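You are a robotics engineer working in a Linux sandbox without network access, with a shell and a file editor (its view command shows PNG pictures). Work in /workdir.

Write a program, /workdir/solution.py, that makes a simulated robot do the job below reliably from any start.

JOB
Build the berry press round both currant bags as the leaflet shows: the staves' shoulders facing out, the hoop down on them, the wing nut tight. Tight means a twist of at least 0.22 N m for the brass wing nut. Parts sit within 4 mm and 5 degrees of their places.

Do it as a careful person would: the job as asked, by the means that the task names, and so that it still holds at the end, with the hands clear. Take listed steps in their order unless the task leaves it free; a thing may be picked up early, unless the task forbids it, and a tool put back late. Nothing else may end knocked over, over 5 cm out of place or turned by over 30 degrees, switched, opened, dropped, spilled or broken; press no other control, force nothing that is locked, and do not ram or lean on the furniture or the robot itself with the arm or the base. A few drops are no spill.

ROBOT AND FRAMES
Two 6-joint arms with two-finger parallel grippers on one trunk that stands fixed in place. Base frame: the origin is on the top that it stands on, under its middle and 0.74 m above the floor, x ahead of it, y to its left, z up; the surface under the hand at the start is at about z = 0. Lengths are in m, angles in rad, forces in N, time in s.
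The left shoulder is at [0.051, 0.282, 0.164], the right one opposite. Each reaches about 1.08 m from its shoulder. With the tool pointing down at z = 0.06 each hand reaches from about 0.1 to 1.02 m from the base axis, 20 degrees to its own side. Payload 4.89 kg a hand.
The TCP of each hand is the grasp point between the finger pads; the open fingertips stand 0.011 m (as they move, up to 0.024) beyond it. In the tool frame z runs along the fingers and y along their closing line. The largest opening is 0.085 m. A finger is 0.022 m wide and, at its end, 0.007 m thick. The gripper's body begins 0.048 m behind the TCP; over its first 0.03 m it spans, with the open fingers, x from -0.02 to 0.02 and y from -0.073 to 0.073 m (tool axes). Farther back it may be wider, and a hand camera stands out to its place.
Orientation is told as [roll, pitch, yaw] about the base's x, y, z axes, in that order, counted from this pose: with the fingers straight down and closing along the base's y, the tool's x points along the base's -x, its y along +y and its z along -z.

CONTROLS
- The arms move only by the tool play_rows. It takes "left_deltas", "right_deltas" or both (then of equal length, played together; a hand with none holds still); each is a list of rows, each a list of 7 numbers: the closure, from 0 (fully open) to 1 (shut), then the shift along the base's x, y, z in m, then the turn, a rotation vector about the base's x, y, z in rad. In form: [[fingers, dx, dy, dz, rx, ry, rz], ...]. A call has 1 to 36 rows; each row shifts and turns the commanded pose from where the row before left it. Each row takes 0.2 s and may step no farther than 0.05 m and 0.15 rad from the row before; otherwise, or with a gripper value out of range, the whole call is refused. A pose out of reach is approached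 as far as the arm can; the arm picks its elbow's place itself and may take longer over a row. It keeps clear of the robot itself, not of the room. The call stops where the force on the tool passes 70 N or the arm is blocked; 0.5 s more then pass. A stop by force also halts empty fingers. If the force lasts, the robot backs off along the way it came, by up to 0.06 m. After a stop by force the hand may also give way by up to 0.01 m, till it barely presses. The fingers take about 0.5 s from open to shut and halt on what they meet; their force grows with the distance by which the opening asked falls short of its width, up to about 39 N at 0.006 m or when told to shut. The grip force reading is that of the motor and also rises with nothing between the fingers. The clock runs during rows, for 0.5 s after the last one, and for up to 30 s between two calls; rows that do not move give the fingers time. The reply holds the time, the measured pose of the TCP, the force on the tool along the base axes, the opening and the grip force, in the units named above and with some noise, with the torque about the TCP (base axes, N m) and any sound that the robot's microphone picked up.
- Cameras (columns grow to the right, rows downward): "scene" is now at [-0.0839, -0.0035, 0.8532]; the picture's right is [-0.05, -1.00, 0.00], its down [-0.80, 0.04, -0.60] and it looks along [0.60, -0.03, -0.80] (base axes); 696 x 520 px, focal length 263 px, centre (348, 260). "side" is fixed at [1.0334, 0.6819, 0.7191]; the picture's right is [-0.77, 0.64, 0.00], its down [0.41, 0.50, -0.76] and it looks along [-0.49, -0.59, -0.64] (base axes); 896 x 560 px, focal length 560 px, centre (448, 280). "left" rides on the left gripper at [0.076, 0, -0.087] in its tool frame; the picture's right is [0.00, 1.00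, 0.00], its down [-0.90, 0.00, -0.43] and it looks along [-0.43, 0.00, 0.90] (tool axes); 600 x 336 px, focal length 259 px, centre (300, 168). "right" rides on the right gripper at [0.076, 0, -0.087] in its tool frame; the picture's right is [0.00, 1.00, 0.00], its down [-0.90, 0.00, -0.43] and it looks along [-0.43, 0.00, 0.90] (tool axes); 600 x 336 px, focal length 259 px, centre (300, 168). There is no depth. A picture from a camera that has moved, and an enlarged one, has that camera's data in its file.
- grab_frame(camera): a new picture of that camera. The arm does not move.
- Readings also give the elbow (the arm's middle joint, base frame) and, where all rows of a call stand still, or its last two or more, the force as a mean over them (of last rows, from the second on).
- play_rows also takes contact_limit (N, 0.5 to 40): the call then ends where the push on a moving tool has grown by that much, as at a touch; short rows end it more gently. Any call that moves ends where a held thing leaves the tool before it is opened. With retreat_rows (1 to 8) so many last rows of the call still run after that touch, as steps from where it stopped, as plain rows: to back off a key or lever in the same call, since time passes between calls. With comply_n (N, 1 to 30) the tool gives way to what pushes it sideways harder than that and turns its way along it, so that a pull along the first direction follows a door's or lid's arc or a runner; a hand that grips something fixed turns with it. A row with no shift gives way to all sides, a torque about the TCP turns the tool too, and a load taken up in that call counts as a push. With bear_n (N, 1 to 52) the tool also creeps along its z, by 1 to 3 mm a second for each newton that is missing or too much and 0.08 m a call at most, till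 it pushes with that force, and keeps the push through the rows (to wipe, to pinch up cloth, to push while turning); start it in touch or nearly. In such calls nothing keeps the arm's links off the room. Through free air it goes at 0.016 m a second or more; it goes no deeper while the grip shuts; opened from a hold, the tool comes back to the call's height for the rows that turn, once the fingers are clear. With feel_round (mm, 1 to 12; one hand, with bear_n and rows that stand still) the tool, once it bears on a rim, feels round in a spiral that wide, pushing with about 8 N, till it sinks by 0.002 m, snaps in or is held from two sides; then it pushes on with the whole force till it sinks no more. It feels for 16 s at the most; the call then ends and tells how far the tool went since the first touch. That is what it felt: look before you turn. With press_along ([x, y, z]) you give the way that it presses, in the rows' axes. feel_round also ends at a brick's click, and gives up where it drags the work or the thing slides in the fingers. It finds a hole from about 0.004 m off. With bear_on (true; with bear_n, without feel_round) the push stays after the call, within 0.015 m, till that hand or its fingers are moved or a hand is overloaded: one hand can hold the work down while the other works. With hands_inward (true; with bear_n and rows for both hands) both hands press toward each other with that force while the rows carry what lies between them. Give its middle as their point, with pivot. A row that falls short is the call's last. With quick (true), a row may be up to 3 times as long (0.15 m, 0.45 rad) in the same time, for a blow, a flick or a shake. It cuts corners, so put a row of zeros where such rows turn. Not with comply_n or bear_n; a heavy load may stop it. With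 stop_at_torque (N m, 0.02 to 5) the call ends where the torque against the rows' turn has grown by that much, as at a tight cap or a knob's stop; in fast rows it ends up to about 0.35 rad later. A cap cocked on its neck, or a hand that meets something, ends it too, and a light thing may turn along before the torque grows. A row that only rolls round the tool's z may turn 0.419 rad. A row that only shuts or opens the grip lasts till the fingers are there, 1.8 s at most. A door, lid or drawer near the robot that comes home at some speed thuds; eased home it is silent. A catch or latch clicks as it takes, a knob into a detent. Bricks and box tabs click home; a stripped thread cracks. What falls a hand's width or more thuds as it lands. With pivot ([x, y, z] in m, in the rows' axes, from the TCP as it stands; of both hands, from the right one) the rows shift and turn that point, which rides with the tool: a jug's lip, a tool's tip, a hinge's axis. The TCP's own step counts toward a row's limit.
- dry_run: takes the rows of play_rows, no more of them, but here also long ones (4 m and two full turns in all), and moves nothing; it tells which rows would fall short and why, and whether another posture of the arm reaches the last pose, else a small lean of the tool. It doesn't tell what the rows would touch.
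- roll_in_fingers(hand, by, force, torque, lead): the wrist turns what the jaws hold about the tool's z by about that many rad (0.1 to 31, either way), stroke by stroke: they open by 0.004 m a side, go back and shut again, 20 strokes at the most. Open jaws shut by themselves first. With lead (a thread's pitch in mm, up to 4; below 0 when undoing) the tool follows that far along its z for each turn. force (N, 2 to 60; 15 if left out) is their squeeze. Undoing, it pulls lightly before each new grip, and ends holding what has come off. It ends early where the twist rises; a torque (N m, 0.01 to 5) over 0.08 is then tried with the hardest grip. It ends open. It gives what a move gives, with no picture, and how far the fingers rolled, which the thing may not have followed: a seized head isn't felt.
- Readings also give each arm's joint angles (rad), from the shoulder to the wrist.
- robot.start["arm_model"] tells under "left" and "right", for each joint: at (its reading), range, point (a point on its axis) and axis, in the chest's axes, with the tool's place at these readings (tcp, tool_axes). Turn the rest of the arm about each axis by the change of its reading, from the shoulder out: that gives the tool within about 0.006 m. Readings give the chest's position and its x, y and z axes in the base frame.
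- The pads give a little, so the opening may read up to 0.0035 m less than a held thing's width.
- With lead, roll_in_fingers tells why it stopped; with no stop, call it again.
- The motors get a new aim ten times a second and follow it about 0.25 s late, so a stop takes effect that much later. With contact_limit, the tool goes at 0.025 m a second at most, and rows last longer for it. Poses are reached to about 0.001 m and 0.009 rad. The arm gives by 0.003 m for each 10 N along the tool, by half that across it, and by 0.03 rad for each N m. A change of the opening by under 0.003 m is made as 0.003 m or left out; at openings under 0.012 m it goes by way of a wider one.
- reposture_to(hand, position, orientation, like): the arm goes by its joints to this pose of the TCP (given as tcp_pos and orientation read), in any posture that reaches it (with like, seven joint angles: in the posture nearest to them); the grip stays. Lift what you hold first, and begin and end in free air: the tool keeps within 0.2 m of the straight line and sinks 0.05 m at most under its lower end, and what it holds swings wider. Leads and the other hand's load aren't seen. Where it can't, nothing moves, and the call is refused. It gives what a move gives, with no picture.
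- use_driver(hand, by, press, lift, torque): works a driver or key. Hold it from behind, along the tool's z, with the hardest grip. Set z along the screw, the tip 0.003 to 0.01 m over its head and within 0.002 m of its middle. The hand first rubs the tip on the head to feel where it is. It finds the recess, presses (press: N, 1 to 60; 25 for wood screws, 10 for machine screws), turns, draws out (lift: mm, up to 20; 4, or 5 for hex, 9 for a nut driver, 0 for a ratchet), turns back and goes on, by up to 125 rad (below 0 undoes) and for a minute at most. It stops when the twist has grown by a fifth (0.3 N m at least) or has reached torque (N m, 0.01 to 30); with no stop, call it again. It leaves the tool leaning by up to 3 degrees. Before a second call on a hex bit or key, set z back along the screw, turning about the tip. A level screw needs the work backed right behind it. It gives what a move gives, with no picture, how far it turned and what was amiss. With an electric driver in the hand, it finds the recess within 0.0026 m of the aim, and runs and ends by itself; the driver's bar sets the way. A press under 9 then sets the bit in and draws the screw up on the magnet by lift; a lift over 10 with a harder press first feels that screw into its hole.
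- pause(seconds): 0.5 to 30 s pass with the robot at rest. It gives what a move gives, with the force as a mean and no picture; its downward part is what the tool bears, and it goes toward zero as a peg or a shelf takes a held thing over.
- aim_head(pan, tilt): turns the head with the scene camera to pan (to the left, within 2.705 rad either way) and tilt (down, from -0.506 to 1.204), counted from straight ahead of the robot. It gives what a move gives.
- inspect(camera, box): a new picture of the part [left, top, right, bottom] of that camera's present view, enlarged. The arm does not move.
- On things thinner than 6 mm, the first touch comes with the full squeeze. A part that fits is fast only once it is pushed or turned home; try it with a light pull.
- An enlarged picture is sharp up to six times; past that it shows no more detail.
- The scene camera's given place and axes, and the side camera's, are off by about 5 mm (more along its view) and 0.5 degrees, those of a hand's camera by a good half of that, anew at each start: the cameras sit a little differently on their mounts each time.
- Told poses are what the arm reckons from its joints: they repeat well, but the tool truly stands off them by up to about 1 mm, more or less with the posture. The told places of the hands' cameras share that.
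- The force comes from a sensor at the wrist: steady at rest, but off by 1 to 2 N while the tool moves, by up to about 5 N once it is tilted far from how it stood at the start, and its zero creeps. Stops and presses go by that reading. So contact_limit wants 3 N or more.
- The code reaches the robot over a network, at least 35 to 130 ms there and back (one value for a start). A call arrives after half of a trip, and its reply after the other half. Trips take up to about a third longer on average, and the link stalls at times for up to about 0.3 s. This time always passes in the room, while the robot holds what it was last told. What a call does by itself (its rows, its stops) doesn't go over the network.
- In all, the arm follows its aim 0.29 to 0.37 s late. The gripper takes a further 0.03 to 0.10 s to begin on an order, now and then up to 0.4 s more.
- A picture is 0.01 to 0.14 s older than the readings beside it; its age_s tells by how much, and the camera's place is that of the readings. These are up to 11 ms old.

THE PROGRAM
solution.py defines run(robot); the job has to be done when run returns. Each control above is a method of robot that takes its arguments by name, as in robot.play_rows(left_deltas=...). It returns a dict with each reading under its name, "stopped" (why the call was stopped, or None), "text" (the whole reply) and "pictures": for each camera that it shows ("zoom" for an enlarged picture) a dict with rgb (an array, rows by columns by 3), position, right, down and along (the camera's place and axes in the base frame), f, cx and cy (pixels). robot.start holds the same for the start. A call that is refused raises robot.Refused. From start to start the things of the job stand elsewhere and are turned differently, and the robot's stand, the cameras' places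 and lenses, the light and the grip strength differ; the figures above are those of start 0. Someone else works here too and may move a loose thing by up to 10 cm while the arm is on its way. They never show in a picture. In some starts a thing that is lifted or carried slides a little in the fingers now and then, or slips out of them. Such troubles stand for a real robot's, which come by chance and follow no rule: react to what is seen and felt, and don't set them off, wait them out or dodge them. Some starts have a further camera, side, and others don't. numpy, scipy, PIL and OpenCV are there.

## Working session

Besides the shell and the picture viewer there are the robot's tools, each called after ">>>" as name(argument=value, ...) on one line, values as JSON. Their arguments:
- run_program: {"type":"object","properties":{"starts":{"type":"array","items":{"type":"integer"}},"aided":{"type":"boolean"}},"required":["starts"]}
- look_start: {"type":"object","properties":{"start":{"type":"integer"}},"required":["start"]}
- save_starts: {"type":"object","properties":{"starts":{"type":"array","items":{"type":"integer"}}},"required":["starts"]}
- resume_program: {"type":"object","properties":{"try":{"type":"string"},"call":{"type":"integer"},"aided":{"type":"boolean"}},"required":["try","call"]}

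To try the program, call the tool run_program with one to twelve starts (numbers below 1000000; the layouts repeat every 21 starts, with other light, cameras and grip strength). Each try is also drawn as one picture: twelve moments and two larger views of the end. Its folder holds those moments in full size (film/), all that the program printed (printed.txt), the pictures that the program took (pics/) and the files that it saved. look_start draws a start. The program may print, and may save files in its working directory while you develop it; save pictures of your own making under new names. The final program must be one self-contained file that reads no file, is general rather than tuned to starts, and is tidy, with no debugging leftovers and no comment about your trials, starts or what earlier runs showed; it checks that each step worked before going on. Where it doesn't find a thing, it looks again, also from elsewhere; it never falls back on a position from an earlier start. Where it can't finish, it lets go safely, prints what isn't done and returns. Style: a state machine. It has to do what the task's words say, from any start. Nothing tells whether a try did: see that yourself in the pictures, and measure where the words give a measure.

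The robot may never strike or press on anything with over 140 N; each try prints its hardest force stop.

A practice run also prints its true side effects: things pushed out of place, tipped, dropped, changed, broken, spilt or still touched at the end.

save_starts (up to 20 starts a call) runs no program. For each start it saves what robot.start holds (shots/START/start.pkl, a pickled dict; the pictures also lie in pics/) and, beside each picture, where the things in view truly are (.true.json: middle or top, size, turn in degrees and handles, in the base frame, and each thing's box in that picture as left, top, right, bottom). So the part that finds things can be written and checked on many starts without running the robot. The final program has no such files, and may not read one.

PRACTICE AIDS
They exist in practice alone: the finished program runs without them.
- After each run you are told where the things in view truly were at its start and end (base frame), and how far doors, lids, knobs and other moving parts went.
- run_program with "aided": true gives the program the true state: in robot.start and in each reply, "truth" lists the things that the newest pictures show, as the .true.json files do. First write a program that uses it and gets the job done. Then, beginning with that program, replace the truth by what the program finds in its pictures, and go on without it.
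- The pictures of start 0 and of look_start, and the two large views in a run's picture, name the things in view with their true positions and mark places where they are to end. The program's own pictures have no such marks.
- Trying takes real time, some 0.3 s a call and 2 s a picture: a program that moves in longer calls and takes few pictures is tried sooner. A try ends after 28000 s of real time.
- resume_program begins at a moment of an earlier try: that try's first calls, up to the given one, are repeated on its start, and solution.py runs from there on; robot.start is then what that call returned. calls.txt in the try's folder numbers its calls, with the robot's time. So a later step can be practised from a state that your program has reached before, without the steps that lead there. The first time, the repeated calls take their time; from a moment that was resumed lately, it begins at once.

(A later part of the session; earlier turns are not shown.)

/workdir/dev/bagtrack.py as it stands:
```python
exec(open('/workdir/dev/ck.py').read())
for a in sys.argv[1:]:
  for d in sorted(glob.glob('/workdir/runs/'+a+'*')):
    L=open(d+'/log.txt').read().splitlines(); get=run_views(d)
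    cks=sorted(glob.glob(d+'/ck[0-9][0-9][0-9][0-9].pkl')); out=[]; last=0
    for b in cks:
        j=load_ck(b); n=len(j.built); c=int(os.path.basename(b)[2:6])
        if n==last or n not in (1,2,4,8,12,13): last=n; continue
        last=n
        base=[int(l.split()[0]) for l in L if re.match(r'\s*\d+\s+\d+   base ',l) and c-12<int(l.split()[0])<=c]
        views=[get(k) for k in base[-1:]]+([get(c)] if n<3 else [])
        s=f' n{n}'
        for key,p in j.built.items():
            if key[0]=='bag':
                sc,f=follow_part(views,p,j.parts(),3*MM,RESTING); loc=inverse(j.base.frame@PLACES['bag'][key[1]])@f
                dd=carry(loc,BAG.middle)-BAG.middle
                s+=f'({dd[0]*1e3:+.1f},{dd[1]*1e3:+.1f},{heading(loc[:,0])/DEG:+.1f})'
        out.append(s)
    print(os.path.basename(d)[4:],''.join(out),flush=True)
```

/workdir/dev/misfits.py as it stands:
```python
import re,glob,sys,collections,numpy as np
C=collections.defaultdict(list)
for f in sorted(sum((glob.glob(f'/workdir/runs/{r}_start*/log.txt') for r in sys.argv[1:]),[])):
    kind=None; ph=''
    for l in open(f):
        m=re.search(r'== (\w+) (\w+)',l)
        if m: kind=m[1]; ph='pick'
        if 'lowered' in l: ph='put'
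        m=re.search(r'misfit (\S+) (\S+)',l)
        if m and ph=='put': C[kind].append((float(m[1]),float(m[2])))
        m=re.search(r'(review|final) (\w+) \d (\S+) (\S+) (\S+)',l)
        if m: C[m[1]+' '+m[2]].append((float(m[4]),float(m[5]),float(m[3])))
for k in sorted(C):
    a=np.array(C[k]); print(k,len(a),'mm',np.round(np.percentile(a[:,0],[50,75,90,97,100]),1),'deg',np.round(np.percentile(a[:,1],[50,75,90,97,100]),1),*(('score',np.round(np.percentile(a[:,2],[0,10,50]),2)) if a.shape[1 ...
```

```bash
cd /workdir; cat src/60_plan.py
```

```text
# ---------------------------------------------------------------- grasps (mm, in each part's frame)

STEEPEST = 62 * DEG
APPROACH = 30 * MM
THINNEST = 1.5 * MM


class Grasp:
    """The tool's pose on a part, the width between the pads, and how well it holds (1 at best).

    The fingers may close by `play` more than that width.
    """

    def __init__(self, frame, width, worth=1.0, play=4.5 * MM):
        self.frame, self.width, self.worth, self.play = frame, width, worth, play

    def closed_at(self, width):
        """Whether fingers that halt at a width have the part."""
        return max(self.width - self.play, THINNEST) < width < self.width + 2.5 * MM


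def pinches(tip, closing, approach, width, worth):
    """The two grasps, one for each side that the camera can be on, with the fingertips round `tip`."""
    tcp = np.array(tip) * MM - fingertip(width * MM) * approach
    return [Grasp(pose(tcp, np.column_stack([np.cross(way, approach), way, approach])), width * MM, worth)
            for way in (closing, -closing)]


def from_above(spots, floor, closing, width, leans):
    """Grasps round each (x, y, worth) that reach down to `floor` and lean about the closing line."""
    grasps = []
    for (x, y, worth), lean in itertools.product(spots, leans):
        approach = turn(closing * lean * DEG) @ -UP
        tip = np.array([x, y, floor + 11 * abs(np.sin(lean * DEG))]) + 5 * approach * [1, 1, 0]
        grasps += pinches(tip, closing, approach, width, worth - abs(lean) / 150)
    return grasps


def all_round(middles, closing, width, bites):
    """Grasps from every side, with the fingertips by each bite beyond a middle."""
    start = np.roll(closing, 1)
    return [grasp for middle, bite, angle in itertools.product(middles, bites, range(0, 360, 15))
            for approach in [turn(closing * angle * DEG) @ start]
            for grasp in pinches(middle + bite * approach, closing, approach, width, 1 - (max(bites) - bite) / 40)]


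def in_sight(grasps):
    """Prefers the grasps whose camera looks at a tall part from the side."""
    return [Grasp(grasp.frame, grasp.width, grasp.worth * (1 if grasp.frame[2, 0] < 0 else 0.6)) for grasp in grasps]


def facing_in(grasps):
    """The grasps whose camera is on the side of the part's middle, where the fingers don't hide it."""
    return [grasp for grasp in grasps if grasp.frame[:2, 0] @ grasp.frame[:2, 3] < 0]


def flush(shape, grasp):
    """Whether the fingers close on the faces that the grasp means, and not on a wider piece of the part."""
    return shape.distance(carry(grasp.frame, hand_points(grasp.width + 2 * MM))).min() > 0


def rough_grasps(part):
    """Grasps from above across a part as it lies, whatever edges they meet. The squeeze may turn the part."""
    skin, grasps = (carry(part.frame, part.shape.skin) - part.middle) / MM, []
    for yaw, lean, aside, bite in itertools.product(range(0, 180, 10), (-30, 0, 30), (-24, -12, 0, 12, 24), (9, 15, 21, 27)):
        closing = rot_z(yaw * DEG)[1]
        approach = turn(closing * lean * DEG) @ -UP
        axes = np.column_stack([np.cross(closing, approach), closing, approach])
        strip = (skin @ axes)[np.abs(skin @ axes[:, 0] - aside) < 11]
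        depths = strip[:, 2] - strip[:, 2].min(initial=np.inf)
        gripped = strip[depths < bite - 2, 1]
        if len(gripped) and np.ptp(gripped) < 60:
            width, tip = np.ptp(gripped), [aside, (gripped.min() + gripped.max()) / 2, strip[:, 2].min() + bite]
            worth = (width / np.ptp(strip[:, 1])) ** 4 * np.exp(bite / 40 - width / 30 - abs(aside) / 40 - abs(lean) / 100)
            grasps += pinches(part.middle / MM + axes @ tip, closing, approach, np.ceil(width), worth)
    grasps = sorted(grasps, key=lambda grasp: -grasp.worth)[:600]
    return [Grasp(inverse(part.frame) @ grasp.frame, grasp.width, grasp.worth, grasp.width - 2 * MM) for grasp in grasps]


def both_signs(values):
    return sorted({sign * value for value in values for sign in (1, -1)})


LEANS = both_signs((0, 10, 15, 20, 25, 30, 35))
FITTING = {
    "bag": from_above([(x, 28.3, 1.42 - abs(x) / 50) for x in both_signs((20, 22, 25))], 42, Y_AXIS, 42, LEANS[1:-1]),
    "stave": in_sight(from_above([(-3, y, 1 - abs(y) / 30) for y in (-4, 0, 4)], 76, X_AXIS, 12, LEANS)),
    "hoop": facing_in(from_above([(88, 0, 1), (-88, 0, 1)], 1, Y_AXIS, 14, LEANS)),
    "board": from_above([(x, 28, 1 - abs(x) / 100) for x in both_signs((0, 6, 12, 18, 24))], 14, Y_AXIS, 14, LEANS),
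    "block": from_above([(x, 0, 1.2 - abs(x) / 100) for x in both_signs((20, 23, 27, 31))], 5, Y_AXIS, 24, LEANS),
    "plate": [grasp for yaw in range(0, 180, 36) for grasp in from_above([(0, 0, 1)], 7.5, rot_z(yaw * DEG)[1], 31, [0])],
    "nut": from_above([(0, 0, 1)], 4, Y_AXIS, 31, [0])}
SHIFTING = {
    "bag": all_round([(x, 29, 35) for x in (-15, 0, 15)], Y_AXIS, 43.6, (-18, -8)) + all_round([(0, 28, 35)], UP, 70, (0, 8)),
    "stave": (all_round([(0, 0, 38), (0, 0, 50), (0, 0, 62), (-3, 0, 76)], Y_AXIS, 30, (-3, 0, 4, 8))
              + all_round([(0, 0, 38), (0, 0, 50), (0, 0, 60)], X_AXIS, 18, (0, 5, 10))),
    "hoop": FITTING["hoop"] + [grasp for yaw in range(30, 360, 20) for spot in [rot_z(yaw * DEG)[0]]
                               for grasp in from_above([(*73.8 * spot[:2], 0.8)], 2, spot, 4, [0])],
    "board": (all_round([(x, 28, 20) for x in (-25, 0, 25)], Y_AXIS, 14, (0, 5)) + all_round([(0, 28, 14)], UP, 28, (0, 6))
              + all_round([(0, 31.9, 6)], Y_AXIS, 47.8, (0, 4))
              + all_round([(-30, 14, 6), (0, 14, 6), (30, 14, 6), (-18, 45, 6), (0, 48, 6), (18, 45, 6)], UP, 12, (0, 4))),
    "block": [grasp for closing in (Y_AXIS, UP) for grasp in all_round([(x, 0, 12) for x in (-25, 0, 25)], closing, 24, (0, 6))],
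    "plate": (all_round([(0, 0, 12)], Y_AXIS, 32, (0, 4)) + all_round([(0, 0, 18)], Y_AXIS, 32, (0, 4))
              + all_round([(x, 0, 3) for x in (-28, 0, 28)], Y_AXIS, 35.6, (-2, 1))
              + all_round([(-32, 0, 3), (32, 0, 3)], UP, 6, (0, 4))),
    "nut": (all_round([(0, 0, 11)], Y_AXIS, 31, (-2, 2, 7)) + all_round([(0, 0, 11)], UP, 22, (0, 6))
            + all_round([(-33, 0, 20), (33, 0, 20)], Y_AXIS, 6.4, (0, 6)))}
SHIFTING = {name: [grasp for grasp in grasps if flush(KINDS[name].shape, grasp)] for name, grasps in SHIFTING.items()}


# ---------------------------------------------------------------- choosing a grasp

SLACKS = np.array([16, 10, 6, 3]) * MM
IN_HAND = np.ones(1), np.zeros(1)


def way_out(tool):
    """The most upward direction in which the open fingers slide off what is between them."""
    return unit(UP - tool[2, 1] * tool[:3, 1])


def tools_at(frame, grasps):
    return frame @ np.array([grasp.frame for grasp in grasps])


def hand_room(ground, tools, grasps, slacks):
    """For each tool pose, how freely the hand opens and leaves (0: not at all, 1: easily), and the opening's best slack."""
    merit, slack = np.zeros(len(grasps)), np.zeros(len(grasps))
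    widths = np.array([grasp.width for grasp in grasps])
    backed = np.array([shifted(tool, APPROACH * way_out(tool)) for tool in tools])
    for width in np.unique(widths):
        index = np.flatnonzero(widths == width)
        closed = ground.clearance(spread(tools[index], hand_points(width)))
        index, closed = index[closed > 0], closed[closed > 0]
        for extra in slacks:
            opening = min(width + extra, WIDEST)
            room = np.min([closed, *(ground.clearance(spread(frames[index], hand_points(opening))) for frames in (tools, backed))], 0)
            value = np.minimum(room, opening / 2 - width / 2) + 0.1 * room
            better = (room > 0) & (value > merit[index])
            merit[index[better]], slack[index[better]] = value[better], extra
    return np.sqrt(np.minimum(merit / (6 * MM), 1.3)), slack


def rated(arm, frame, grasps, ground, slacks=SLACKS):
    """How well each grasp suits a part at a pose (0: not at all), and by how much more to open for it."""
    merit, slack = np.zeros(len(grasps)), np.zeros(len(grasps))
    tools = tools_at(frame, grasps)
    index = np.flatnonzero((-tools[:, 2, 2] > np.cos(STEEPEST)) & (np.abs(tools[:, 2, 1]) < 0.83))
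    for lift in (0, 0.05, 0.11):
        if len(index):
            lifted = np.array([shifted(tool, lift * UP) for tool in tools[index]])
            index = index[arm_room(arm, lifted, ground, arm.other.parking) > 0]
    if len(index):
        merit[index], slack[index] = hand_room(ground, tools[index], [grasps[k] for k in index], slacks)
    return merit, slack


def pick_rating(arm, part, grasps, ground):
    """Rates grasps where a part is now. Those near one that has failed on it count less."""
    merit, slack = rated(arm, part.frame, grasps, ground)
    for k in np.flatnonzero(merit):
        alike = sum(np.dot(apart(grasps[k].frame, failed.frame), (1 / 0.02, 1 / 0.6)) < 1 for failed in part.failed_grasps)
        merit[k] *= grasps[k].worth * 0.5 ** alike
    return merit, slack


def slides_off(shape, frame, grasp, slack):
    """Whether the open hand comes onto the part without touching it."""
    tool = frame @ grasp.frame
    points = hand_points(grasp.width + max(slack, 6 * MM))
    points = carry(inverse(frame), np.vstack([carry(shifted(tool, share * APPROACH * way_out(tool)), points) for share in (0, 0.4, 1)]))
    near = points[np.linalg.norm(points - shape.middle, axis=1) < shape.radius + 2 * MM]
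    return not len(near) or shape.distance(near).min() > 1.2 * MM


class Transfer:
    """A grasp that takes a part from where it is to a goal.

    `slot` is its place in the press. Without one the goal is a spot on the table, or a meeting
    in the air where the other hand takes the part with the grasp `onward`.
    """

    def __init__(self, grasp, pick_slack, goal, place_slack, merit, slot=None, onward=None):
        self.grasp, self.pick_slack, self.goal, self.place_slack = grasp, pick_slack, goal, place_slack
        self.merit, self.slot, self.onward, self.tries = merit, slot, onward, 0


def best_transfer(arm, part, grasps, goals, ground, picks):
    """The best transfer of a part to one of the goals, given as (slot, pose), or None."""
    pick, pick_slack = picks
    index = np.flatnonzero(pick)
    options = []
    for slot, goal in goals if len(index) else ():
        place, place_slack = rated(arm, goal, [grasps[k] for k in index], ground, SLACKS[1:])
        options += [Transfer(grasps[k], pick_slack[k], goal, slack, pick[k] * merit * (0.3 if ground.give else 1), slot)
                    for k, merit, slack in zip(index, place, place_slack) if merit > 0]
    for option in sorted(options, key=lambda option: -option.merit):
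        if ((not option.pick_slack or slides_off(part.shape, part.frame, option.grasp, option.pick_slack))
                and slides_off(part.shape, option.goal, option.grasp, option.place_slack)):
            return option
    return None


def standing(shape, axes):
    """The pose of a shape that rests on the origin."""
    return pose(-axes @ shape.middle * [1, 1, 0] - UP * (shape.corners @ axes[2]).min(), axes)


def free_poses(arm, ground, shape, rest, count=6):
    """For the level spots on the arm's side of the press with the most room round them, the poses that fit there."""
    middle = next(thing.frame[1, 3] for thing in ground.things if thing.shape is BASE)
    spots = np.array([(x, middle + arm.side * y, 0) for x in np.arange(0.36, 0.62, 0.015) for y in np.arange(0.12, 0.52, 0.015)])
    spots[:, 2] = ground.heights(spots)
    frames, fits = [standing(shape, rot_z(yaw * DEG) @ rest) for yaw in range(0, 360, 30)], []
    for frame in frames:
        under = spots[:, None] + thinned(carry(frame, shape.skin) * [1, 1, 0], 4 * MM)
        rise = ground.heights(under, MARGINS[-1]).max(1) - MARGINS[-1] - ground.heights(under).min(1)
        fits.append((rise < MM) & (spots[:, 2] < 10 * MM))
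    crowd = sum(np.maximum(ground.heights(spots[:, None] + layer(circle(reach, 48), 0), MARGINS[-1]) - 0.03, 0).mean(1) / reach
                for reach in (0.04, 0.07, 0.1, 0.14))
    cost = crowd + 0.3 * np.linalg.norm(spots[:, :2] - [0.52, middle + 0.3 * arm.side], axis=1) - 0.2 * np.mean(fits, axis=0)
    chosen = []
    for k in np.argsort(cost):
        if len(chosen) < count and any(fit[k] for fit in fits) and all(np.linalg.norm(spots[k] - spots[j]) > 0.05 for j in chosen):
            chosen.append(k)
    return [[shifted(frame, spots[k]) for frame, fit in zip(frames, fits) if fit[k]] for k in chosen]


def suit(grasps, rest):
    """Which grasps can set a part down on a rest."""
    tools = tools_at(pose(axes=rest), grasps)
    return (-tools[:, 2, 2] > np.cos(STEEPEST)) & (np.abs(tools[:, 2, 1]) < 0.2)


def onward_grasps(kind, rest):
    """The grasps that take a part on from a rest: into the press if it is upright, else to a more upright rest."""
    if rest[2, 2] > 0.9:
        return FITTING[kind.name]
    grasps = SHIFTING[kind.name]
    useful = np.any([suit(grasps, other) for other in kind.rests if other[2, 2] > rest[2, 2] + 0.5], axis=0)
    return list(itertools.compress(grasps, useful & suit(grasps, rest)))


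def set_down(arm, part, grasps, picks, things, lowest=-2):
    """A transfer to a free spot that leaves the part as upright as it can, and easy to take on from there, or None.

    Only rests that are more upright than `lowest` count (1: upright, 0: on a side, -1: upside down).
    """
    ground = Ground(things)
    for rest in sorted(part.kind.rests, key=lambda rest: -rest[2, 2]):
        merit, onward = picks[0] * suit(grasps, rest) * (rest[2, 2] > lowest), onward_grasps(part.kind, rest)
        merit[np.argsort(-merit)[40:]] = 0
        for goals in free_poses(arm, ground, part.shape, rest) if merit.any() and onward else ():
            promises = [rated(arm, goal, onward, ground)[0].max() for goal in goals]
            goals = [(None, goal) for goal, promise in zip(goals, promises) if promise > 0.7 * max(promises)]
            transfer = best_transfer(arm, part, grasps, goals, ground, (merit, picks[1]))
            if transfer:
                return transfer
    return None


# ---------------------------------------------------------------- passing a part from hand to hand

DRAWN_BACK = pose([0, 0, -0.15])
HANDS_APART = 14 * MM
MEETINGS = np.array([pose(spot, axes) for spot in itertools.product((0.45, 0.55), (-0.15, 0, 0.15), (0.28, 0.36))
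                     for axes in Rotation.random(400, random_state=0).as_matrix()])


@functools.lru_cache(maxsize=None)
def hand_models(width):
    """A hand that holds a width, as a search tree, and the points that it sweeps as it opens and draws back."""
    swept = [hand_points(width + slack) - back * UP for slack, back in ((0, 0), (SLACKS[0], 0), (SLACKS[0], 0.03))]
    return cKDTree(hand_points(width)), thinned(np.vstack(swept), 6 * MM)


def hand_gap(one, other):
    """The least gap between two hands while a part passes from one's grasp to the other's."""
    return min(hand_models(a.width)[0].query(carry(inverse(a.frame) @ b.frame, hand_models(b.width)[1]),
                                             distance_upper_bound=0.03)[0].min() for a, b in ((one, other), (other, one)))


def meeting(arm, hold, take, ground):
    """A pose of the part at which both arms reach their grasps and can draw back from them, or None."""
    sides = [(arm, MEETINGS @ hold.frame), (arm.other, MEETINGS @ take.frame)]
    reached = np.all([posture(each.side, frames, -0.2)[0] for each, tools in sides for frames in (tools, tools @ DRAWN_BACK)], 0)
    awkward = np.maximum(sides[0][1][:, 2, 2], sides[1][1][:, 2, 2]) + MEETINGS[:, 2, 3]
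    for k in sorted(np.flatnonzero(reached), key=awkward.__getitem__)[:150]:
        if all(arm_room(each, tools[k:k + 1] @ DRAWN_BACK, ground, others[k])[0] > 10 * MM
               and ground.depth(spread(np.array([tools[k], tools[k] @ DRAWN_BACK]), hand_points(WIDEST)), TRAVEL_MARGIN).max() < -0.02
               for (each, tools), (_, others) in (sides, sides[::-1])):
            return MEETINGS[k]
    return None


def pass_on(arm, part, grasps, picks, things):
    """A transfer to a meeting with the other hand, which takes the part so that it can stand it upright, or None."""
    def free_to_pass(grasp, frame, slack):
        head_on = pose(axes=DOWN) @ inverse(grasp.frame)
        return slides_off(part.shape, frame, grasp, slack) and slides_off(part.shape, head_on, grasp, SLACKS[0])

    holds = [k for k in np.flatnonzero(picks[0]) if free_to_pass(grasps[k], part.frame, picks[1][k])]
    if not holds:
        return None
    ground, takes = Ground(things), FITTING[part.kind.name] + SHIFTING[part.kind.name]
    takes = [grasp for grasp in itertools.compress(takes, suit(takes, UPRIGHT)) if free_to_pass(grasp, np.eye(4), SLACKS[1])]
    spots = [goals[k] for goals in free_poses(arm.other, ground, part.shape, UPRIGHT, 1) for k in (0, len(goals) // 2)]
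    worths = np.max([np.zeros(len(takes)), *(rated(arm.other, spot, takes, ground, SLACKS[1:2])[0] for spot in spots)], axis=0)
    pairs = [(picks[0][k] * worth * take.worth * (1 - take.frame[2, 2]) / 2, k, take)
             for k in holds for take, worth in zip(takes, worths) if worth > 0 and take.frame[:3, 2] @ grasps[k].frame[:3, 2] < 0.4]
    free = (pair for pair in sorted(pairs, key=first, reverse=True)[:2000] if hand_gap(grasps[pair[1]], pair[2]) > HANDS_APART)
    for merit, k, take in itertools.islice(free, 20):
        goal = meeting(arm, grasps[k], take, ground)
        if goal is not None:
            return Transfer(grasps[k], picks[1][k], goal, SLACKS[0], merit, onward=take)
    return None
```

```bash
cd /workdir; python3 dev/bagtrack.py 033 2>&1 | tail -8; python3 dev/misfits.py 033 030 2>&1 | tail -12; grep -h "in hand" runs/033_start39/log.txt runs/033_start47/log.txt | awk 'NR%1==0' | tail -42
```

```text
start39  n1(+0.2,+1.2,-0.3) n2(+0.3,+1.4,+1.3)(-0.9,-0.4,+0.0) n4(+0.2,+0.8,+1.2)(-0.8,+0.5,+0.5) n8(-0.5,+1.7,+1.2)(-0.2,-0.8,+0.4) n12(-0.5,+2.3,+1.2)(-0.6,-0.9,+0.7) n13(+1.9,+2.2,+0.3)(-1.2,-1.1,+0.0)
start42  n1(+0.2,-0.0,-0.0) n2(+1.0,+0.6,+1.4)(-1.8,+0.7,-0.6) n4(+1.1,+1.4,-0.4)(-1.2,+0.7,-0.8) n8(+1.2,-0.2,+1.4)(-1.4,-0.4,+0.1) n12(+1.3,+0.4,+1.1)(-1.4,+0.4,-1.7) n13(+1.0,+1.0,+1.0)(-1.6,+0.6,-1.7)
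start43  n1(-0.7,-0.6,-0.1) n2(-0.5,-0.1,-1.5)(+1.0,+2.5,-0.6) n4(+0.5,+0.8,-1.4)(+1.6,+2.9,-1.1) n8(-1.4,+0.8,-1.6)(+1.8,+2.4,-0.9) n12(-1.4,+0.4,-1.9)(+1.8,+1.8,+0.1) n13(-2.0,-0.1,-0.2)(+2.3,+2.3,-0.9)
start45  n1(-0.0,+0.7,-3.7) n2(+0.2,+0.4,-5.4)(-0.3,-0.1,-0.1) n4(+0.1,+1.4,-4.3)(-0.6,-1.6,-0.3) n8(+0.7,+1.1,-4.7)(-0.8,-0.3,+0.2) n12(-0.1,+0.3,-3.9)(+0.2,+0.1,-1.2) n13(-0.2,+0.2,-5.2)(+0.3,-0.2,-0.3)
start46  n1(-0.8,-0.7,-0.8) n2(-0.5,+0.6,-3.7)(-0.7,+0.5,-0.5) n4(-1.4,+1.0,-3.5)(-0.4,+0.4,-0.3) n8(-2.1,+1.8,-3.6)(+0.0,-0.3,+0.1) n12(-1.3,+2.0,-4.0)(+0.1,-0.2,-0.5) n13(+0.1,+1.5,-4.3)(-0.9,-0.5,-0.3)
start47  n1(-0.0,+0.4,+0.4) n2(+1.1,+1.0,+2.2)(-1.0,+0.7,-0.6) n4(+0.7,+1.3,+2.9)(-0.1,+0.9,-2.0) n8(+0.2,+0.1,+3.3)(+0.3,-0.2,-0.3) n12(-0.5,+0.5,+2.7)(-1.1,-0.8,+0.0) n13(-0.8,+0.7,+2.6)(+0.0,+0.5,-0.4)
start48  n1(-0.1,+0.4,-0.9) n2(-0.3,+0.9,-2.1)(+0.8,-0.0,+0.3) n4(+0.5,+1.4,-2.4)(+0.5,-0.3,-0.8) n8(-1.2,+1.5,-2.6)(+1.3,-0.3,+0.3) n12(-0.8,+0.5,-2.4)(+1.0,-0.6,+0.5) n13(-1.1,+0.8,-2.1)(+1.6,-0.4,+0.4)
bag 28 mm [1.5 1.8 2.2 2.3 2.6] deg [0.5 0.8 0.9 2.6 3. ]
block 26 mm [1.  1.5 2.2 2.5 2.8] deg [0.5 0.6 0.8 1.3 2.8]
board 26 mm [0.8 1.1 1.7 1.8 2. ] deg [0.4 0.4 0.6 0.9 1.1]
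final block 24 mm [1.7 2.1 2.5 3.2 3.5] deg [0.6 0.9 1.  1.8 3.3] score [0.57 0.6  0.68]
final board 24 mm [1.1 1.4 2.1 2.2 2.3] deg [0.5 0.6 0.8 1.2 1.3] score [0.58 0.62 0.68]
final hoop 12 mm [0.8 0.9 1.1 1.3 1.3] deg [0.5 0.8 1.  1.  1.1] score [0.66 0.67 0.74]
final plate 12 mm [0.8 1.  1.2 1.3 1.4] deg [0.6 0.8 0.9 1.  1.1] score [0.67 0.7  0.76]
hoop 13 mm [0.7 0.9 1.1 1.4 1.6] deg [0.4 0.5 0.9 1.1 1.1]
plate 13 mm [1.  1.1 1.1 1.2 1.2] deg [0.3 0.3 0.4 0.5 0.6]
stave 139 mm [0.8 1.  1.4 1.7 2. ] deg [0.4 0.6 0.8 0.9 1.7]
 165   222   in hand 0.841 0.798 [-0.35 -0.266 0.765] [0.502 0.254 0.574] 42.4
 188   252   in hand 0.826 0.773 [-0.089 0.615 0.433] [0.312 0.003 0.072] 12
 212   283   in hand 0.817 0.79 [0.552 0.256 0.499] [0.063 0.387 -0.263] 12
 235   314   in hand 0.801 0.754 [0 -0.2 1.2] [0.435 0.065 0.304] 12
 298   392   in hand 0.65 0.759 [-0.1 0.4 6.3] [2.6 1.1 0.1] 12
 321   415   in hand 0.794 0.739 [0.003 0.673 0.295] [0.588 0.287 0.337] 12
 344   437   in hand 0.812 0.763 [0.014 -0.227 0.485] [0.17 -0.023 0.744] 12
 368   463   in hand 0.818 0.766 [-0.352 0.569 -0.527] [0.338 -0.123 0.419] 12
 392   490   in hand 0.798 0.778 [-0.2 -0.6 1.3] [-0.237 0.457 -0.121] 12
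 415   516   in hand 0.553 0.739 [3 0.3 8.5] [-1.8 1.4 -1] 12
 438   544   in hand 0.726 0.675 [0.197 0.233 0.599] [-0.316 0.046 0.077] 18.1
 459   565   in hand 0.779 0.746 [-1 0.3 -0.2] [-1.1 -0.1 -0.9] 12
 467   575   in hand 0.776 0.723 [-0.238 0.093 0.221] [-0.064 -0.331 -0.357] 12
 492   602   in hand 0.879 0.824 [-0.8 0.7 -0.8] [0.034 -0.657 -0.063] 14.1
 515   627   in hand 0.87 0.816 [0.8 -1.6 -0.5] [0.229 0.246 0.415] 14.1
 538   653   in hand 0.843 0.789 [-0.6 0.5 -0.9] [0.051 0.008 0.4] 14.1
 561   681   in hand 0.739 0.688 [-0.357 -0.211 0.512] [-0.351 0.204 -0.083] 23.9
 584   706   in hand 0.722 0.762 [-3.2 -0.8 2.5] [0.2 -1.2 -0.2] 23.9
 608   730   in hand 0.786 0.739 [-0.017 -0.098 0.215] [0.084 -0.008 0.24] 30.4
 633   756   in hand 0.857 0.814 [-0.8 -0.2 0.5] [-1 -0.1 -0.1] 30.4
 142   235   in hand 0.844 0.799 [0.598 0.49 0.171] [-0.8 0.1 -0.5] 41.5
 194   298   in hand 0.64 0.604 [-0.109 -0.387 -0.113] [0.357 -0.243 -0.015] 42.2
 217   327   in hand 0.85 0.804 [0.4 -0.8 0.8] [-0.25 0.184 -0.086] 11.9
 240   357   in hand 0.827 0.791 [-0.1 -1.1 0.3] [-0.383 0.197 0.274] 11.9
 263   384   in hand 0.792 0.741 [0.202 0.161 0.709] [0.065 0.052 0.309] 11.9
 286   406   in hand 0.877 0.827 [0.153 -0.316 0.285] [0.44 0.268 0.331] 11.9
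 309   430   in hand 0.861 0.8 [0.73 -0.363 0.531] [-0 -0.024 0.32] 11.9
 333   455   in hand 0.879 0.827 [0.738 -0.043 -0.183] [-0.055 -0.1 0.432] 11.9
 357   481   in hand 0.861 0.808 [0.267 -0.136 0.299] [0.22 0.156 0.77] 11.9
 381   510   in hand 0.865 0.812 [0.358 0.231 0.632] [0.312 0.102 0.421] 11.9
 406   541   in hand 0.84 0.79 [-1.3 0.5 -0.1] [0.124 -0.104 0.252] 11.9
 429   569   in hand 0.832 0.78 [-0.374 -0.442 0.096] [-0.206 0.115 -0.082] 29.9
 450   592   in hand 0.843 0.792 [1.1 0.1 0.5] [0.516 0.172 -0.429] 29.9
 472   613   in hand 0.842 0.795 [0.8 1.1 -0.3] [-0.144 0.338 0.204] 11.9
 497   640   in hand 0.859 0.813 [-2 0.2 -0.7] [-0.661 -0.063 0.253] 13.9
 520   667   in hand 0.792 0.747 [1.8 -1 -0.7] [0.219 -0.064 0.013] 13.9
 544   694   in hand 0.86 0.808 [0.5 1.3 -0.4] [-0.411 0.031 0.09] 13.9
 569   723   in hand 0.764 0.787 [-2 0.8 2.6] [0.7 -1.3 0.3] 24.1
 594   752   in hand 0.769 0.79 [-2.2 0.9 2.9] [0.2 -1.8 0.2] 24.1
 618   780   in hand 0.848 0.793 [0.527 -0.669 0.135] [0.103 0.034 0.04] 30.3
 639   798   in hand 0.763 0.723 [0.038 -0.144 0.056] [-0.142 0.202 -0.114] 30.3
 665   826   in hand 0.827 0.778 [2 0 0.5] [-0.169 -0.282 0.093] 30.3
```

```bash
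cd /workdir; cat src/50_find.py
```

```text
# ---------------------------------------------------------------- finding the parts

VOXEL = 4 * MM
FOUND, LIKELY, STILL_THERE = 0.5, 0.44, 0.4
TABLE_FRONT, TABLE_SIDE, MAT_SIDE = 0.71, 0.68, 0.305


def ramp(value, low, high):
    return np.clip((value - low) / (high - low), 0, 1)


def on_table(points):
    """Whether points lie over the table, counted from its middle line."""
    return (points[..., 0] < TABLE_FRONT) & (np.abs(points[..., 1]) < TABLE_SIDE)


def colours(view):
    """For each material, how much each pixel looks like it. The table's wood is the reference."""
    logs = cv2.GaussianBlur(np.log(view.rgb.astype(np.float32) + 5), (0, 0), 1.3)
    red, green, blue = logs.transpose(2, 0, 1)
    tones = np.stack([logs.mean(2), red - blue, 2 * green - red - blue])
    spots = view.on_level(np.indices(view.size).T[::4, ::4], 0)
    few = tones[:, ::4, ::4]
    wood = (few[1] > 0.3) & (few[2] > -0.3) & (spots[..., 0] < 0.68) & (np.abs(spots[..., 1]) < 0.66)
    light, warm, green = tones - np.median(few[:, wood | ~wood.any()], axis=1)[:, None, None]
    yellow = green - 0.16 * warm - 0.06 * light
    plain = (wood & (np.abs(yellow[::4, ::4]) < 0.06)).astype(np.float32)
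    around, weight = (cv2.GaussianBlur(image, (0, 0), 20) for image in (plain * yellow[::4, ::4], plain))
    yellow -= cv2.resize(np.minimum(around / (weight + 0.05), 0.01), tuple(view.size))
    return {"oak": ramp(yellow, 0.025, 0.06) * ramp(warm, -0.3, -0.15) * ramp(green, 0.3, 0.2),
            "beech": ramp(yellow, 0.04, 0.08) * ramp(warm, -0.55, -0.45) * ramp(green, 0.3, 0.2),
            "walnut": ramp(green + 0.1 * light, -0.06, -0.12) * ramp(green, -0.45, -0.3) * ramp(warm, -0.6, -0.45),
            "muslin": ramp(warm, -0.9, -0.75) * ramp(warm, -0.25, -0.35) * ramp(light, -0.5, -0.1),
            "iron": ramp(warm, -0.95, -0.8) * ramp(warm, -0.3, -0.45) * ramp(green, 0.03, -0.02) * ramp(light, 0.2, -0.1),
            "brass": ramp(green, 0.15, 0.3) * ramp(warm, -0.4, -0.2)}


def outline(view, items):
    """The pixels that the posed shapes cover."""
    mask = np.zeros(view.rgb.shape[:2], np.uint8)
    for shape, frame in items:
        for solid in shape.solids:
            corners = carry(frame, solid.corners)
            if view.local(corners)[:, 2].min() > 5 * MM:
                cv2.fillConvexPoly(mask, cv2.convexHull(np.round(view.project(corners)).astype(np.int32)), 1)
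    return cv2.dilate(mask, np.ones((5, 5), np.uint8)) > 0


class Kind:
    """One kind of part.

    `rests` are the ways it can lie, the usual ones first, `twins` are turns that leave it the same,
    and `sure` is the edge score from which on its pose is not doubted.
    """

    def __init__(self, name, shape, colour, count, usual, unusual=(), twins=(), tilts=(), step=10, sure=0.64):
        self.name, self.shape, self.colour, self.count = name, shape, colour, count
        self.usual, self.rests, self.twins = list(usual), [*usual, *unusual], [np.eye(3), *twins]
        self.tilts, self.step, self.sure = tilts, step, sure
        draw = np.random.default_rng(0).uniform
        cloud = draw(shape.corners.min(0) - 10 * MM, shape.corners.max(0) + 10 * MM, (20000, 3))
        depth = shape.distance(cloud)
        self.inside, self.around = cloud[depth < -0.7 * MM][:90], cloud[(depth > 4 * MM) & (depth < 9 * MM)][:150]

    def attitudes(self, wide):
        leans = [turn(angle * DEG * axis) for angle in (self.tilts if not wide else (15, 30, 45))
                 for axis in layer(circle(1, 8 if wide else 4), 0)]
        return [rot_z(yaw * DEG) @ lean @ rest for rest in (self.rests if wide else self.usual)
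                for lean in (np.eye(3), *leans) for yaw in range(0, 360, 15 if wide else self.step)]


HALF_TURN = rot_z(np.pi)
UPRIGHT = np.eye(3)
THICKNESSES = [(BOARD, 12 * MM), (PLATE, 6 * MM), (NUT, 22 * MM)]
ON_SIDES = [rot_y(np.pi / 2), rot_y(-np.pi / 2), rot_x(np.pi / 2), rot_x(-np.pi / 2)]
KINDS = {kind.name: kind for kind in (
    Kind("bag", BAG, "muslin", 2, [UPRIGHT], ON_SIDES[2:], tilts=(11, 21), sure=0.52),
    Kind("stave", STAVE, "oak", 10, [UPRIGHT, *ON_SIDES]),
    Kind("hoop", HOOP, "iron", 1, [UPRIGHT], twins=[HALF_TURN], step=6),
    Kind("board", BOARD, "beech", 2, [UPRIGHT], [rot_x(np.pi / 2), rot_x(np.pi)], tilts=(11, 21)),
    Kind("block", BLOCK, "walnut", 2, [UPRIGHT], [rot_y(np.pi / 2)], twins=[HALF_TURN], tilts=(11, 21)),
    Kind("plate", PLATE, "iron", 1, [UPRIGHT], [rot_x(np.pi / 2), rot_x(np.pi)], twins=[HALF_TURN], tilts=(11, 21)),
    Kind("nut", NUT, "brass", 1, [UPRIGHT], [rot_x(np.pi / 2), rot_x(np.pi)], twins=[HALF_TURN]))}


class Part(Thing):
    def __init__(self, kind, frame):
        super().__init__(kind.shape, frame)
        self.kind = kind
        self.placings, self.parked, self.failed_grasps = 0, False, []


def items(things):
    return [(thing.shape, thing.frame) for thing in things]


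def nearby(things, point, reach):
    return [thing for thing in things if np.linalg.norm(thing.middle - point) < thing.shape.radius + reach]


def neighbours(part, parts):
    """The shapes and poses of the other parts that may hide a part."""
    return items(other for other in nearby(parts, part.middle, 0.2) if other is not part)


def first(pair):
    return pair[0]


def look_alikes(shape, frame):
    """The other poses in which a part's body fills nearly the same room.

    A stave may have its shoulder turned round, and one that lies may be rolled or end for end.
    A block may be rolled, and a flat part on the table may lie upside down.
    """
    if shape is STAVE or shape is BLOCK:
        rolled_staves = [rot_z(roll * DEG) @ flip for roll in range(0, 360, 30) for flip in (UPRIGHT, rot_x(np.pi))]
        turns = [rot_x(45 * DEG)] if shape is BLOCK else rolled_staves[1:] if abs(frame[2, 2]) < 0.9 else [HALF_TURN]
        return [frame @ pose(shape.middle, axes) @ pose(-shape.middle) for axes in turns]
    flipped = [frame @ pose(UP * thickness, rot_z(yaw * DEG) @ rot_y(np.pi))
               for flat, thickness in THICKNESSES if flat is shape for yaw in (-8, 0, 8)]
    return [frame for frame in flipped if -2 * MM < carry(frame, shape.corners)[:, 2].min() < 30 * MM]


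def by_seam(views, frame, others):
    """A bag's pose, turned end over end if the views tell so: its two ends differ only by the stitches on the top."""
    flipped, votes = frame @ pose(BAG.middle, rot_y(np.pi)) @ pose(-BAG.middle), 0
    for view, (sign, guess) in itertools.product(views, ((1, frame), (-1, flipped))):
        points = carry(guess, SEAM)
        pixels = view.project(points)
        if unit(view.eye - points[0]) @ guess[:3, 2] > 0.4 and (view.holds(pixels) & view.unhidden(points, others)).mean() > 0.8:
            tones = sample(view.tones(1), pixels[None])[0].mean(1)
            dashes = (ndimage.grey_closing(tones, 17) - tones).reshape(5, -1).max(1)
            votes += sign if np.median(dashes) > 0.08 else -sign
    return frame if votes >= 0 else flipped


def polish(views, shape, frame, others):
    """Fits the pose and those that look nearly the same. Gives the best score and pose."""
    def fitted(guess):
        result = fit(views, shape, guess, others)
        return edge_score(views, shape, result, others), result

    best = fitted(frame)
    guesses, lengthwise = [best[1], *look_alikes(shape, best[1])], np.outer(np.arange(-24, 25, 1.5) * MM, best[1][:3, 2])
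    return max([best, *(fitted(slide(views, shape, guess, lengthwise, MM, others)[1]) for guess in guesses)], key=first)


def locate(views, shape, frame, reach, turns, step=4 * MM):
    """Finds a large thing that stands level within `reach` of a pose, at one of the turns (degrees)."""
    for shifts, angles, slack in ((square_grid(reach, step), turns, 0.8 * step),
                                  (square_grid(2 * step, step / 3), np.arange(-3, 3.1, 0.75), step / 4)):
        frame = max((slide(views, shape, frame @ pose(axes=rot_z(angle * DEG)), shifts, slack) for angle in angles), key=first)[1]
    frame = fit(views, shape, frame, reaches=(2, 1.5, 1), give=FLAT)
    return edge_score(views, shape, frame), frame


class Search:
    """Looks for parts in a box of space that several views show. `middle` is the y of the table's middle line."""

    def __init__(self, views, low, high, middle):
        self.views, self.low = views, np.array(low)
        self.size = np.ceil((np.array(high) - low) / VOXEL).astype(int)
        self.colours = [colours(view) for view in views]
        self.floors = [~on_table(view.on_level(np.indices(view.size).T, 0) - middle * Y_AXIS) for view in views]
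        points = (self.low + VOXEL * np.indices(self.size).reshape(3, -1).T).astype(np.float32)
        self.pixels = []
        for view in views:
            pixels = np.round(view.project(points)).astype(np.int32)
            self.pixels.append(np.where(view.holds(pixels), pixels[:, 1] * view.size[0] + pixels[:, 0], -1))

    def evidence(self, colour, known, overhang=False):
        """For each voxel, the share of the views that show the colour there and can't explain it."""
        alike = {"oak", "beech"} if colour in ("oak", "beech") else {colour}
        same = [thing for thing in known if thing.shape is LEAFLET or isinstance(thing, Part) and thing.kind.colour in alike]
        total, count = 0.0, 0.5
        for view, maps, floor, pixels in zip(self.views, self.colours, self.floors, self.pixels):
            weight = np.where(outline(view, items(thing for thing in known if isinstance(thing, Part))), maps[colour], 1)
            weight[outline(view, view.hand + items(same)) | floor & (not overhang)] = 0
            total = total + np.append(weight * maps[colour], np.float32(0))[pixels]
            count = count + np.append(weight, np.float32(0))[pixels]
        return ((total / count) ** 2).reshape(self.size)

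    def guesses(self, kind, evidence, spot, known, wide):
        """The poses near a spot that fill the evidence best. A wide search also tries odd attitudes, and on top of things."""
        floors = np.array([0, 8, 16]) * MM
        if wide:
            under = Ground(known).heights(self.low + VOXEL * np.array([*spot, 0]) + square_grid(0.02, 0.01))
            floors = np.append(floors, np.minimum(under, self.low[2] + VOXEL * self.size[2] - 0.04))
        pad = int(2 * kind.shape.radius / VOXEL) + 8
        local = np.pad(evidence, pad)[spot[0]:spot[0] + 2 * pad + 1, spot[1]:spot[1] + 2 * pad + 1]
        strides = np.array([local.shape[1] * local.shape[2], local.shape[2], 1])
        local, reach = local.ravel(), 0.8 * kind.shape.radius
        shifts = np.round(square_grid(reach, VOXEL) / VOXEL).astype(int)
        shifts = shifts[np.linalg.norm(shifts, axis=1) * VOXEL <= reach]
        shifts = np.vstack([shifts + [0, 0, floor] for floor in np.unique(np.round(floors / VOXEL).astype(int))])
        cells = (shifts + pad) @ strides
        ranked = []
        for axes in kind.attitudes(wide):
            lowest = (kind.shape.corners @ axes[2]).min()
            frame = pose(-axes @ kind.shape.middle * [1, 1, 0] - UP * lowest, axes)
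            inside, around = (carry(frame, points) for points in (kind.inside, kind.around))
            inside, around = (np.round((points - self.low * UP) / VOXEL).astype(int) @ strides
                              for points in (inside, around[around[:, 2] > 0]))
            rough = np.argsort(-local[cells[:, None] + inside[:12]].sum(1))[:150]
            worth = local[cells[rough, None] + inside].mean(1) - local[cells[rough, None] + around].mean(1)
            where = (self.low + VOXEL * np.array([*spot, 0])) * [1, 1, 0] + VOXEL * shifts[rough[worth.argmax()]]
            ranked.append((worth.max(), shifted(frame, where)))
        return sorted(ranked, key=first, reverse=True)

    def match(self, kind, guesses, known):
        """The guess that the pictures' edges bear out best, with its score."""
        others = items(nearby([thing for thing in known if isinstance(thing, Part)], guesses[0][1][:3, 3], 0.15))
        shifts = np.vstack([square_grid(6 * MM, 2 * MM) + [0, 0, z * MM] for z in (-8, -4, 0, 4)])
        slid = sorted((slide(self.views, kind.shape, frame, shifts, 1.2 * MM, others) for _, frame in guesses[:40]),
                      key=first, reverse=True)
        fits = [fit(self.views, kind.shape, frame, others, reaches=(3, 2, 1.5)) for _, frame in slid[:6]]
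        best = max(fits, key=lambda frame: edge_score(self.views, kind.shape, frame, others))
        return polish(self.views, kind.shape, best, others)

    def find(self, kind, count, known, wide=False):
        """Up to `count` parts of a kind that aren't known yet."""
        rows, columns = np.indices(self.size[:2])
        found, tried = [], np.zeros(rows.shape, bool)
        for _ in range(count + 6):
            evidence = self.evidence(kind.colour, known + found)
            blobs = (ndimage.gaussian_filter(evidence, 1.2) - ndimage.uniform_filter(evidence, (25, 25, 3))).max(2)
            if kind.colour == "muslin" and not wide:
                blobs[ndimage.binary_dilation(ndimage.minimum_filter(evidence.max(2), 22) > 0.3, iterations=24)] = 0
            spot = np.unravel_index(np.where(tried, 0, blobs).argmax(), blobs.shape)
            guesses = self.guesses(kind, evidence, spot, known, wide)
            score, frame = self.match(kind, guesses, known + found) if guesses[0][0] > 0.08 else (0, None)
            note('      search', kind.name, wide, blobs[spot], guesses[0][0], score, level=2)  # dev
            if score > (FOUND if guesses[0][0] < 0.43 else LIKELY) and not overlaps(Part(kind, frame), known + found):
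                found.append(Part(kind, frame))
                if len(found) == count:
                    break
            else:
                tried |= np.hypot(rows - spot[0], columns - spot[1]) * VOXEL < 0.6 * kind.shape.radius
        return found

    def reconsider(self, part, known):
        """Searches widely round a part that fits the views poorly, and takes a pose that fits clearly better."""
        score = edge_score(self.views, part.shape, part.frame, neighbours(part, [each for each in known if isinstance(each, Part)]))
        if score < part.kind.sure or part.failed_grasps:
            spot = np.clip(np.round((part.middle - self.low) / VOXEL).astype(int), 0, self.size - 1)[:2]
            guesses = self.guesses(part.kind, self.evidence(part.kind.colour, known), spot, known, wide=True)
            other_score, frame = self.match(part.kind, guesses, known)
            note("  reconsider", part.kind.name, score, other_score, apart(frame, part.frame)[1] / DEG)  # dev
            if other_score > score + 0.05 and not overlaps(Part(part.kind, frame), known):
                part.frame = frame

    def cloth(self, known):
        """The largest white heap that is no bag, or None."""
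        tall = [thing for thing in known if carry(thing.frame, thing.shape.corners)[:, 2].max() > 0.045]
        solid = self.evidence("muslin", tall, overhang=True)[..., :int((0.1 - self.low[2]) / VOXEL)] > 0.6
        labels, count = ndimage.label(ndimage.binary_opening(solid, np.ones((4, 4, 2))))
        sizes = np.bincount(labels.ravel())[1:]
        if not count or sizes.max() < 3000:
            return None
        points = self.low + VOXEL * np.argwhere(labels == sizes.argmax() + 1)
        points = np.vstack([points, points * [1, 1, 0] - 0.03 * UP]) / MM
        return Thing(Shape([points[ConvexHull(points).vertices]], spacing=200, skin=15), np.eye(4), soft=8)


def overlaps(part, things):
    """Whether a part would sink into the table, into another part, or under the floor of the press's dish."""
    points = carry(part.frame, part.kind.inside)
    sunk = points[:, 2] < 0
    for thing in nearby(things, part.middle, part.shape.radius):
        if isinstance(thing, Part) or thing.shape is BASE:
            sunk |= thing.shape.distance(carry(inverse(thing.frame), points)) < (-11 * MM if thing.shape is BASE else 0)
    return sunk.mean() > 0.15
```

```bash
cd /workdir; grep -n "== bag" -A 14 runs/033_start45/log.txt | cut -c1-190 | head -36; grep -n "== bag" -A 14 runs/033_start46/log.txt | cut -c1-190 | tail -18
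```

```text
66:  91   113 == bag 1 right [0.557 -0.155 0.043] merit 0.903 16 10 give 0 t 94.3
67-  92   118     left 16 {} at [339.9 559.8 479.5] roll -0.901 F [0.2 -0.7 -0.2] T [0.09 0.03 0.01] w 85.2 None
68-  93   119     right 3 {} at [340.4 -559.5 480.2] roll 0.909 F [-0.1 -0.2 -0.1] T [0.04 -0.01 -0.01] w 58 None
69-  94   121     right 17 {} at [506.1 -125.5 175.1] roll 1.09 F [-0.7 -0.9 0.3] T [0.15 -0.15 0] w 58 None
70-  95   121   seen 0.706 newest 0.706 [-0.662 -0.425 -0.191] 0.353 tilt 0.285 z 8.32
71-  96   122     right 6 {} at [557.3 -125.7 120.0] roll 1.13 F [-0.7 -0.9 -0.1] T [0.12 -0.14 0] w 58 None
72-  97   123     right 4 {'contact_limit': 8} at [556.5 -126.1 106.0] roll 1.13 F [-0.3 -1.1 -0.1] T [0.14 -0.07 -0.01] w 58 None
73-  98   124   seen 0.795 newest 0.862 [-0.6 -0.4 1.1] 0.742 tilt 0.796 z 9.18
74-  99   125     right 4 {} at [555.4 -126.2 106.3] roll 1.13 F [-0.1 -0.8 0.3] T [0.14 -0.06 -0.01] w 58 None
75- 100   126     right 8 {'contact_limit': 6} at [555.3 -126.4 76.7] roll 1.13 F [-0.2 -0.8 0.1] T [0.13 -0.07 -0.01] w 58 None
76- 101   127     right 3 {} at [555.3 -126.5 77.2] roll 1.13 F [0 -1.9 0.1] T [0.11 -0.07 -0.02] w 41.6 None
77- 101   127   gripped -0.4 28.1 [0 -1.9 0.1]
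78- 102   128     right 6 {'contact_limit': 20} at [554.6 -126.6 96.5] roll 1.13 F [-0.1 -0.8 -2.6] T [0.15 -0.08 -0.04] w 41.6 None
79- 103   132     right 20 {} at [506.2 111.8 284.4] roll 0.851 F [-0.4 -0.9 -1.9] T [0.19 -0.11 -0.03] w 41.6 None
80- 104   134   in hand 0.831 0.784 [0.416 -0.45 0.754] [0.489 0.1 0.61] 41.6
--
95: 116   151 == bag 0 right [0.551 -0.274 0.043] merit 0.164 3 3 give 0 t 192.6
96- 117   152     right 3 {} at [465.4 112.1 227.0] roll 0.829 F [-0.4 -1 -0.4] T [0.13 -0.09 -0.02] w 44.8 None
97- 118   155     right 35 {} at [600.3 -308.4 176.3] roll -1.27 F [-0.3 0.2 -0.1] T [-0.05 0.01 0.03] w 44.8 None
98- 119   156   seen 0.734 newest 0.734 [-0.64 0.293 0.046] 0.321 tilt 0.137 z 8.8
99- 120   157     right 6 {} at [550.6 -308.5 147.6] roll -1.23 F [-0.1 0.3 -0.1] T [-0.05 0.04 0.02] w 44.8 None
100- 121   159     right 6 {'contact_limit': 8} at [550.1 -308.3 105.2] roll -1.24 F [0.1 0.1 0] T [-0.05 0.05 0.04] w 44.8 None
101- 122   159   seen 0.758 newest 0.764 [-0.095 -0.496 -0.031] 0.366 tilt 0.0248 z 8.83
102- 123   160     right 4 {} at [550.1 -308.4 106.4] roll -1.23 F [-0.3 0.3 0.1] T [-0.08 0.02 0.02] w 44.8 None
103- 124   161     right 8 {'contact_limit': 6} at [549.3 -308.5 76.2] roll -1.24 F [-0.4 0.5 -0.1] T [-0.09 -0.02 0.01] w 44.8 None
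104- 125   162     right 3 {} at [549.2 -308.6 76.4] roll -1.24 F [-0.7 0.2 -0.4] T [-0.02 -0.04 0] w 41.2 None
105- 125   162   gripped -0.8 28 [-0.7 0.2 -0.4]
106- 126   164     right 6 {'contact_limit': 20} at [548.9 -308.5 95.7] roll -1.24 F [-0.3 0.5 -2.6] T [-0.11 0 -0.01] w 41.2 None
107- 127   170     right 36 {} at [447.5 114.4 285.1] roll 0.683 F [-0.8 -1.7 -2.1] T [0.27 -0.18 0] w 41.2 None
108- 128   171     right 2 {} at [447.4 114.5 285.0] roll 0.682 F [-0.8 -1.4 -2.3] T [0.23 -0.18 0] w 41.2 None
109- 129   172   in hand 0.813 0.755 [-0.2 1.1 -0.2] [-0.3 -0 -1.7] 41.2
80- 103   163     right 20 {} at [422.3 -45.2 284.5] roll -2.1 F [0.1 -0.2 -1.3] T [-0.04 0.04 0.01] w 41.6 None
81- 104   164   in hand 0.866 0.821 [0.4 -0.3 0.9] [0.9 0.2 0.8] 41.6
--
95: 115   181 == bag 1 right [0.613 -0.389 0.044] merit 0.135 16 3 give 0 t 194.8
96- 116   183     right 3 {} at [462.6 -50.3 227.0] roll -2.06 F [-0.2 -0.1 0.6] T [-0.01 -0.01 0.01] w 58 None
97- 117   185     right 21 {} at [640.5 -340.2 176.8] roll 0.0494 F [-0.3 -0.9 0.7] T [0.13 -0.05 -0.02] w 58 None
98- 118   186   seen 0.662 newest 0.662 [0.598 0.239 0.034] 0.399 tilt 0.637 z 9.74
99- 119   187     right 6 {} at [638.0 -390.0 120.7] roll 0.113 F [-0.3 -0.4 0.5] T [0.05 -0.05 0.01] w 58 None
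100- 120   188     right 4 {'contact_limit': 8} at [638.1 -390.0 107.3] roll 0.126 F [-0.5 -1 1.2] T [0.12 -0.12 -0.01] w 58 None
101- 121   188   seen 0.77 newest 0.87 [-0.136 -0.182 -0.455] 0.295 tilt 0.415 z 9.37
102- 122   189     right 4 {} at [638.2 -390.2 106.3] roll 0.127 F [-0.6 -0.7 0.7] T [0.1 -0.11 0] w 58 None
103- 123   190     right 8 {'contact_limit': 6} at [638.9 -390.4 76.3] roll 0.114 F [-0.5 -0.9 1.1] T [0.12 -0.11 -0.01] w 58 None
104- 124   192     right 3 {} at [639.0 -390.4 76.7] roll 0.115 F [-0.7 -0.5 1.4] T [0.09 -0.12 -0.01] w 42 None
105- 124   192   gripped 0 29 [-0.7 -0.5 1.4]
106- 125   193     right 6 {'contact_limit': 20} at [639.4 -390.5 96] roll 0.114 F [-0.6 -0.5 -1.5] T [0.06 -0.15 -0.01] w 42 None
107- 126   198     right 31 {} at [481.3 -47.7 284.3] roll -2.06 F [0.3 0.1 -1.6] T [-0.06 0.04 0.02] w 42 None
108- 127   199   in hand 0.836 0.787 [0.3 1 0.5] [-0.058 0.183 -0.326] 42
109- 128   200   base 0.921 [0.038 0.304 0.424] 0.0206
```

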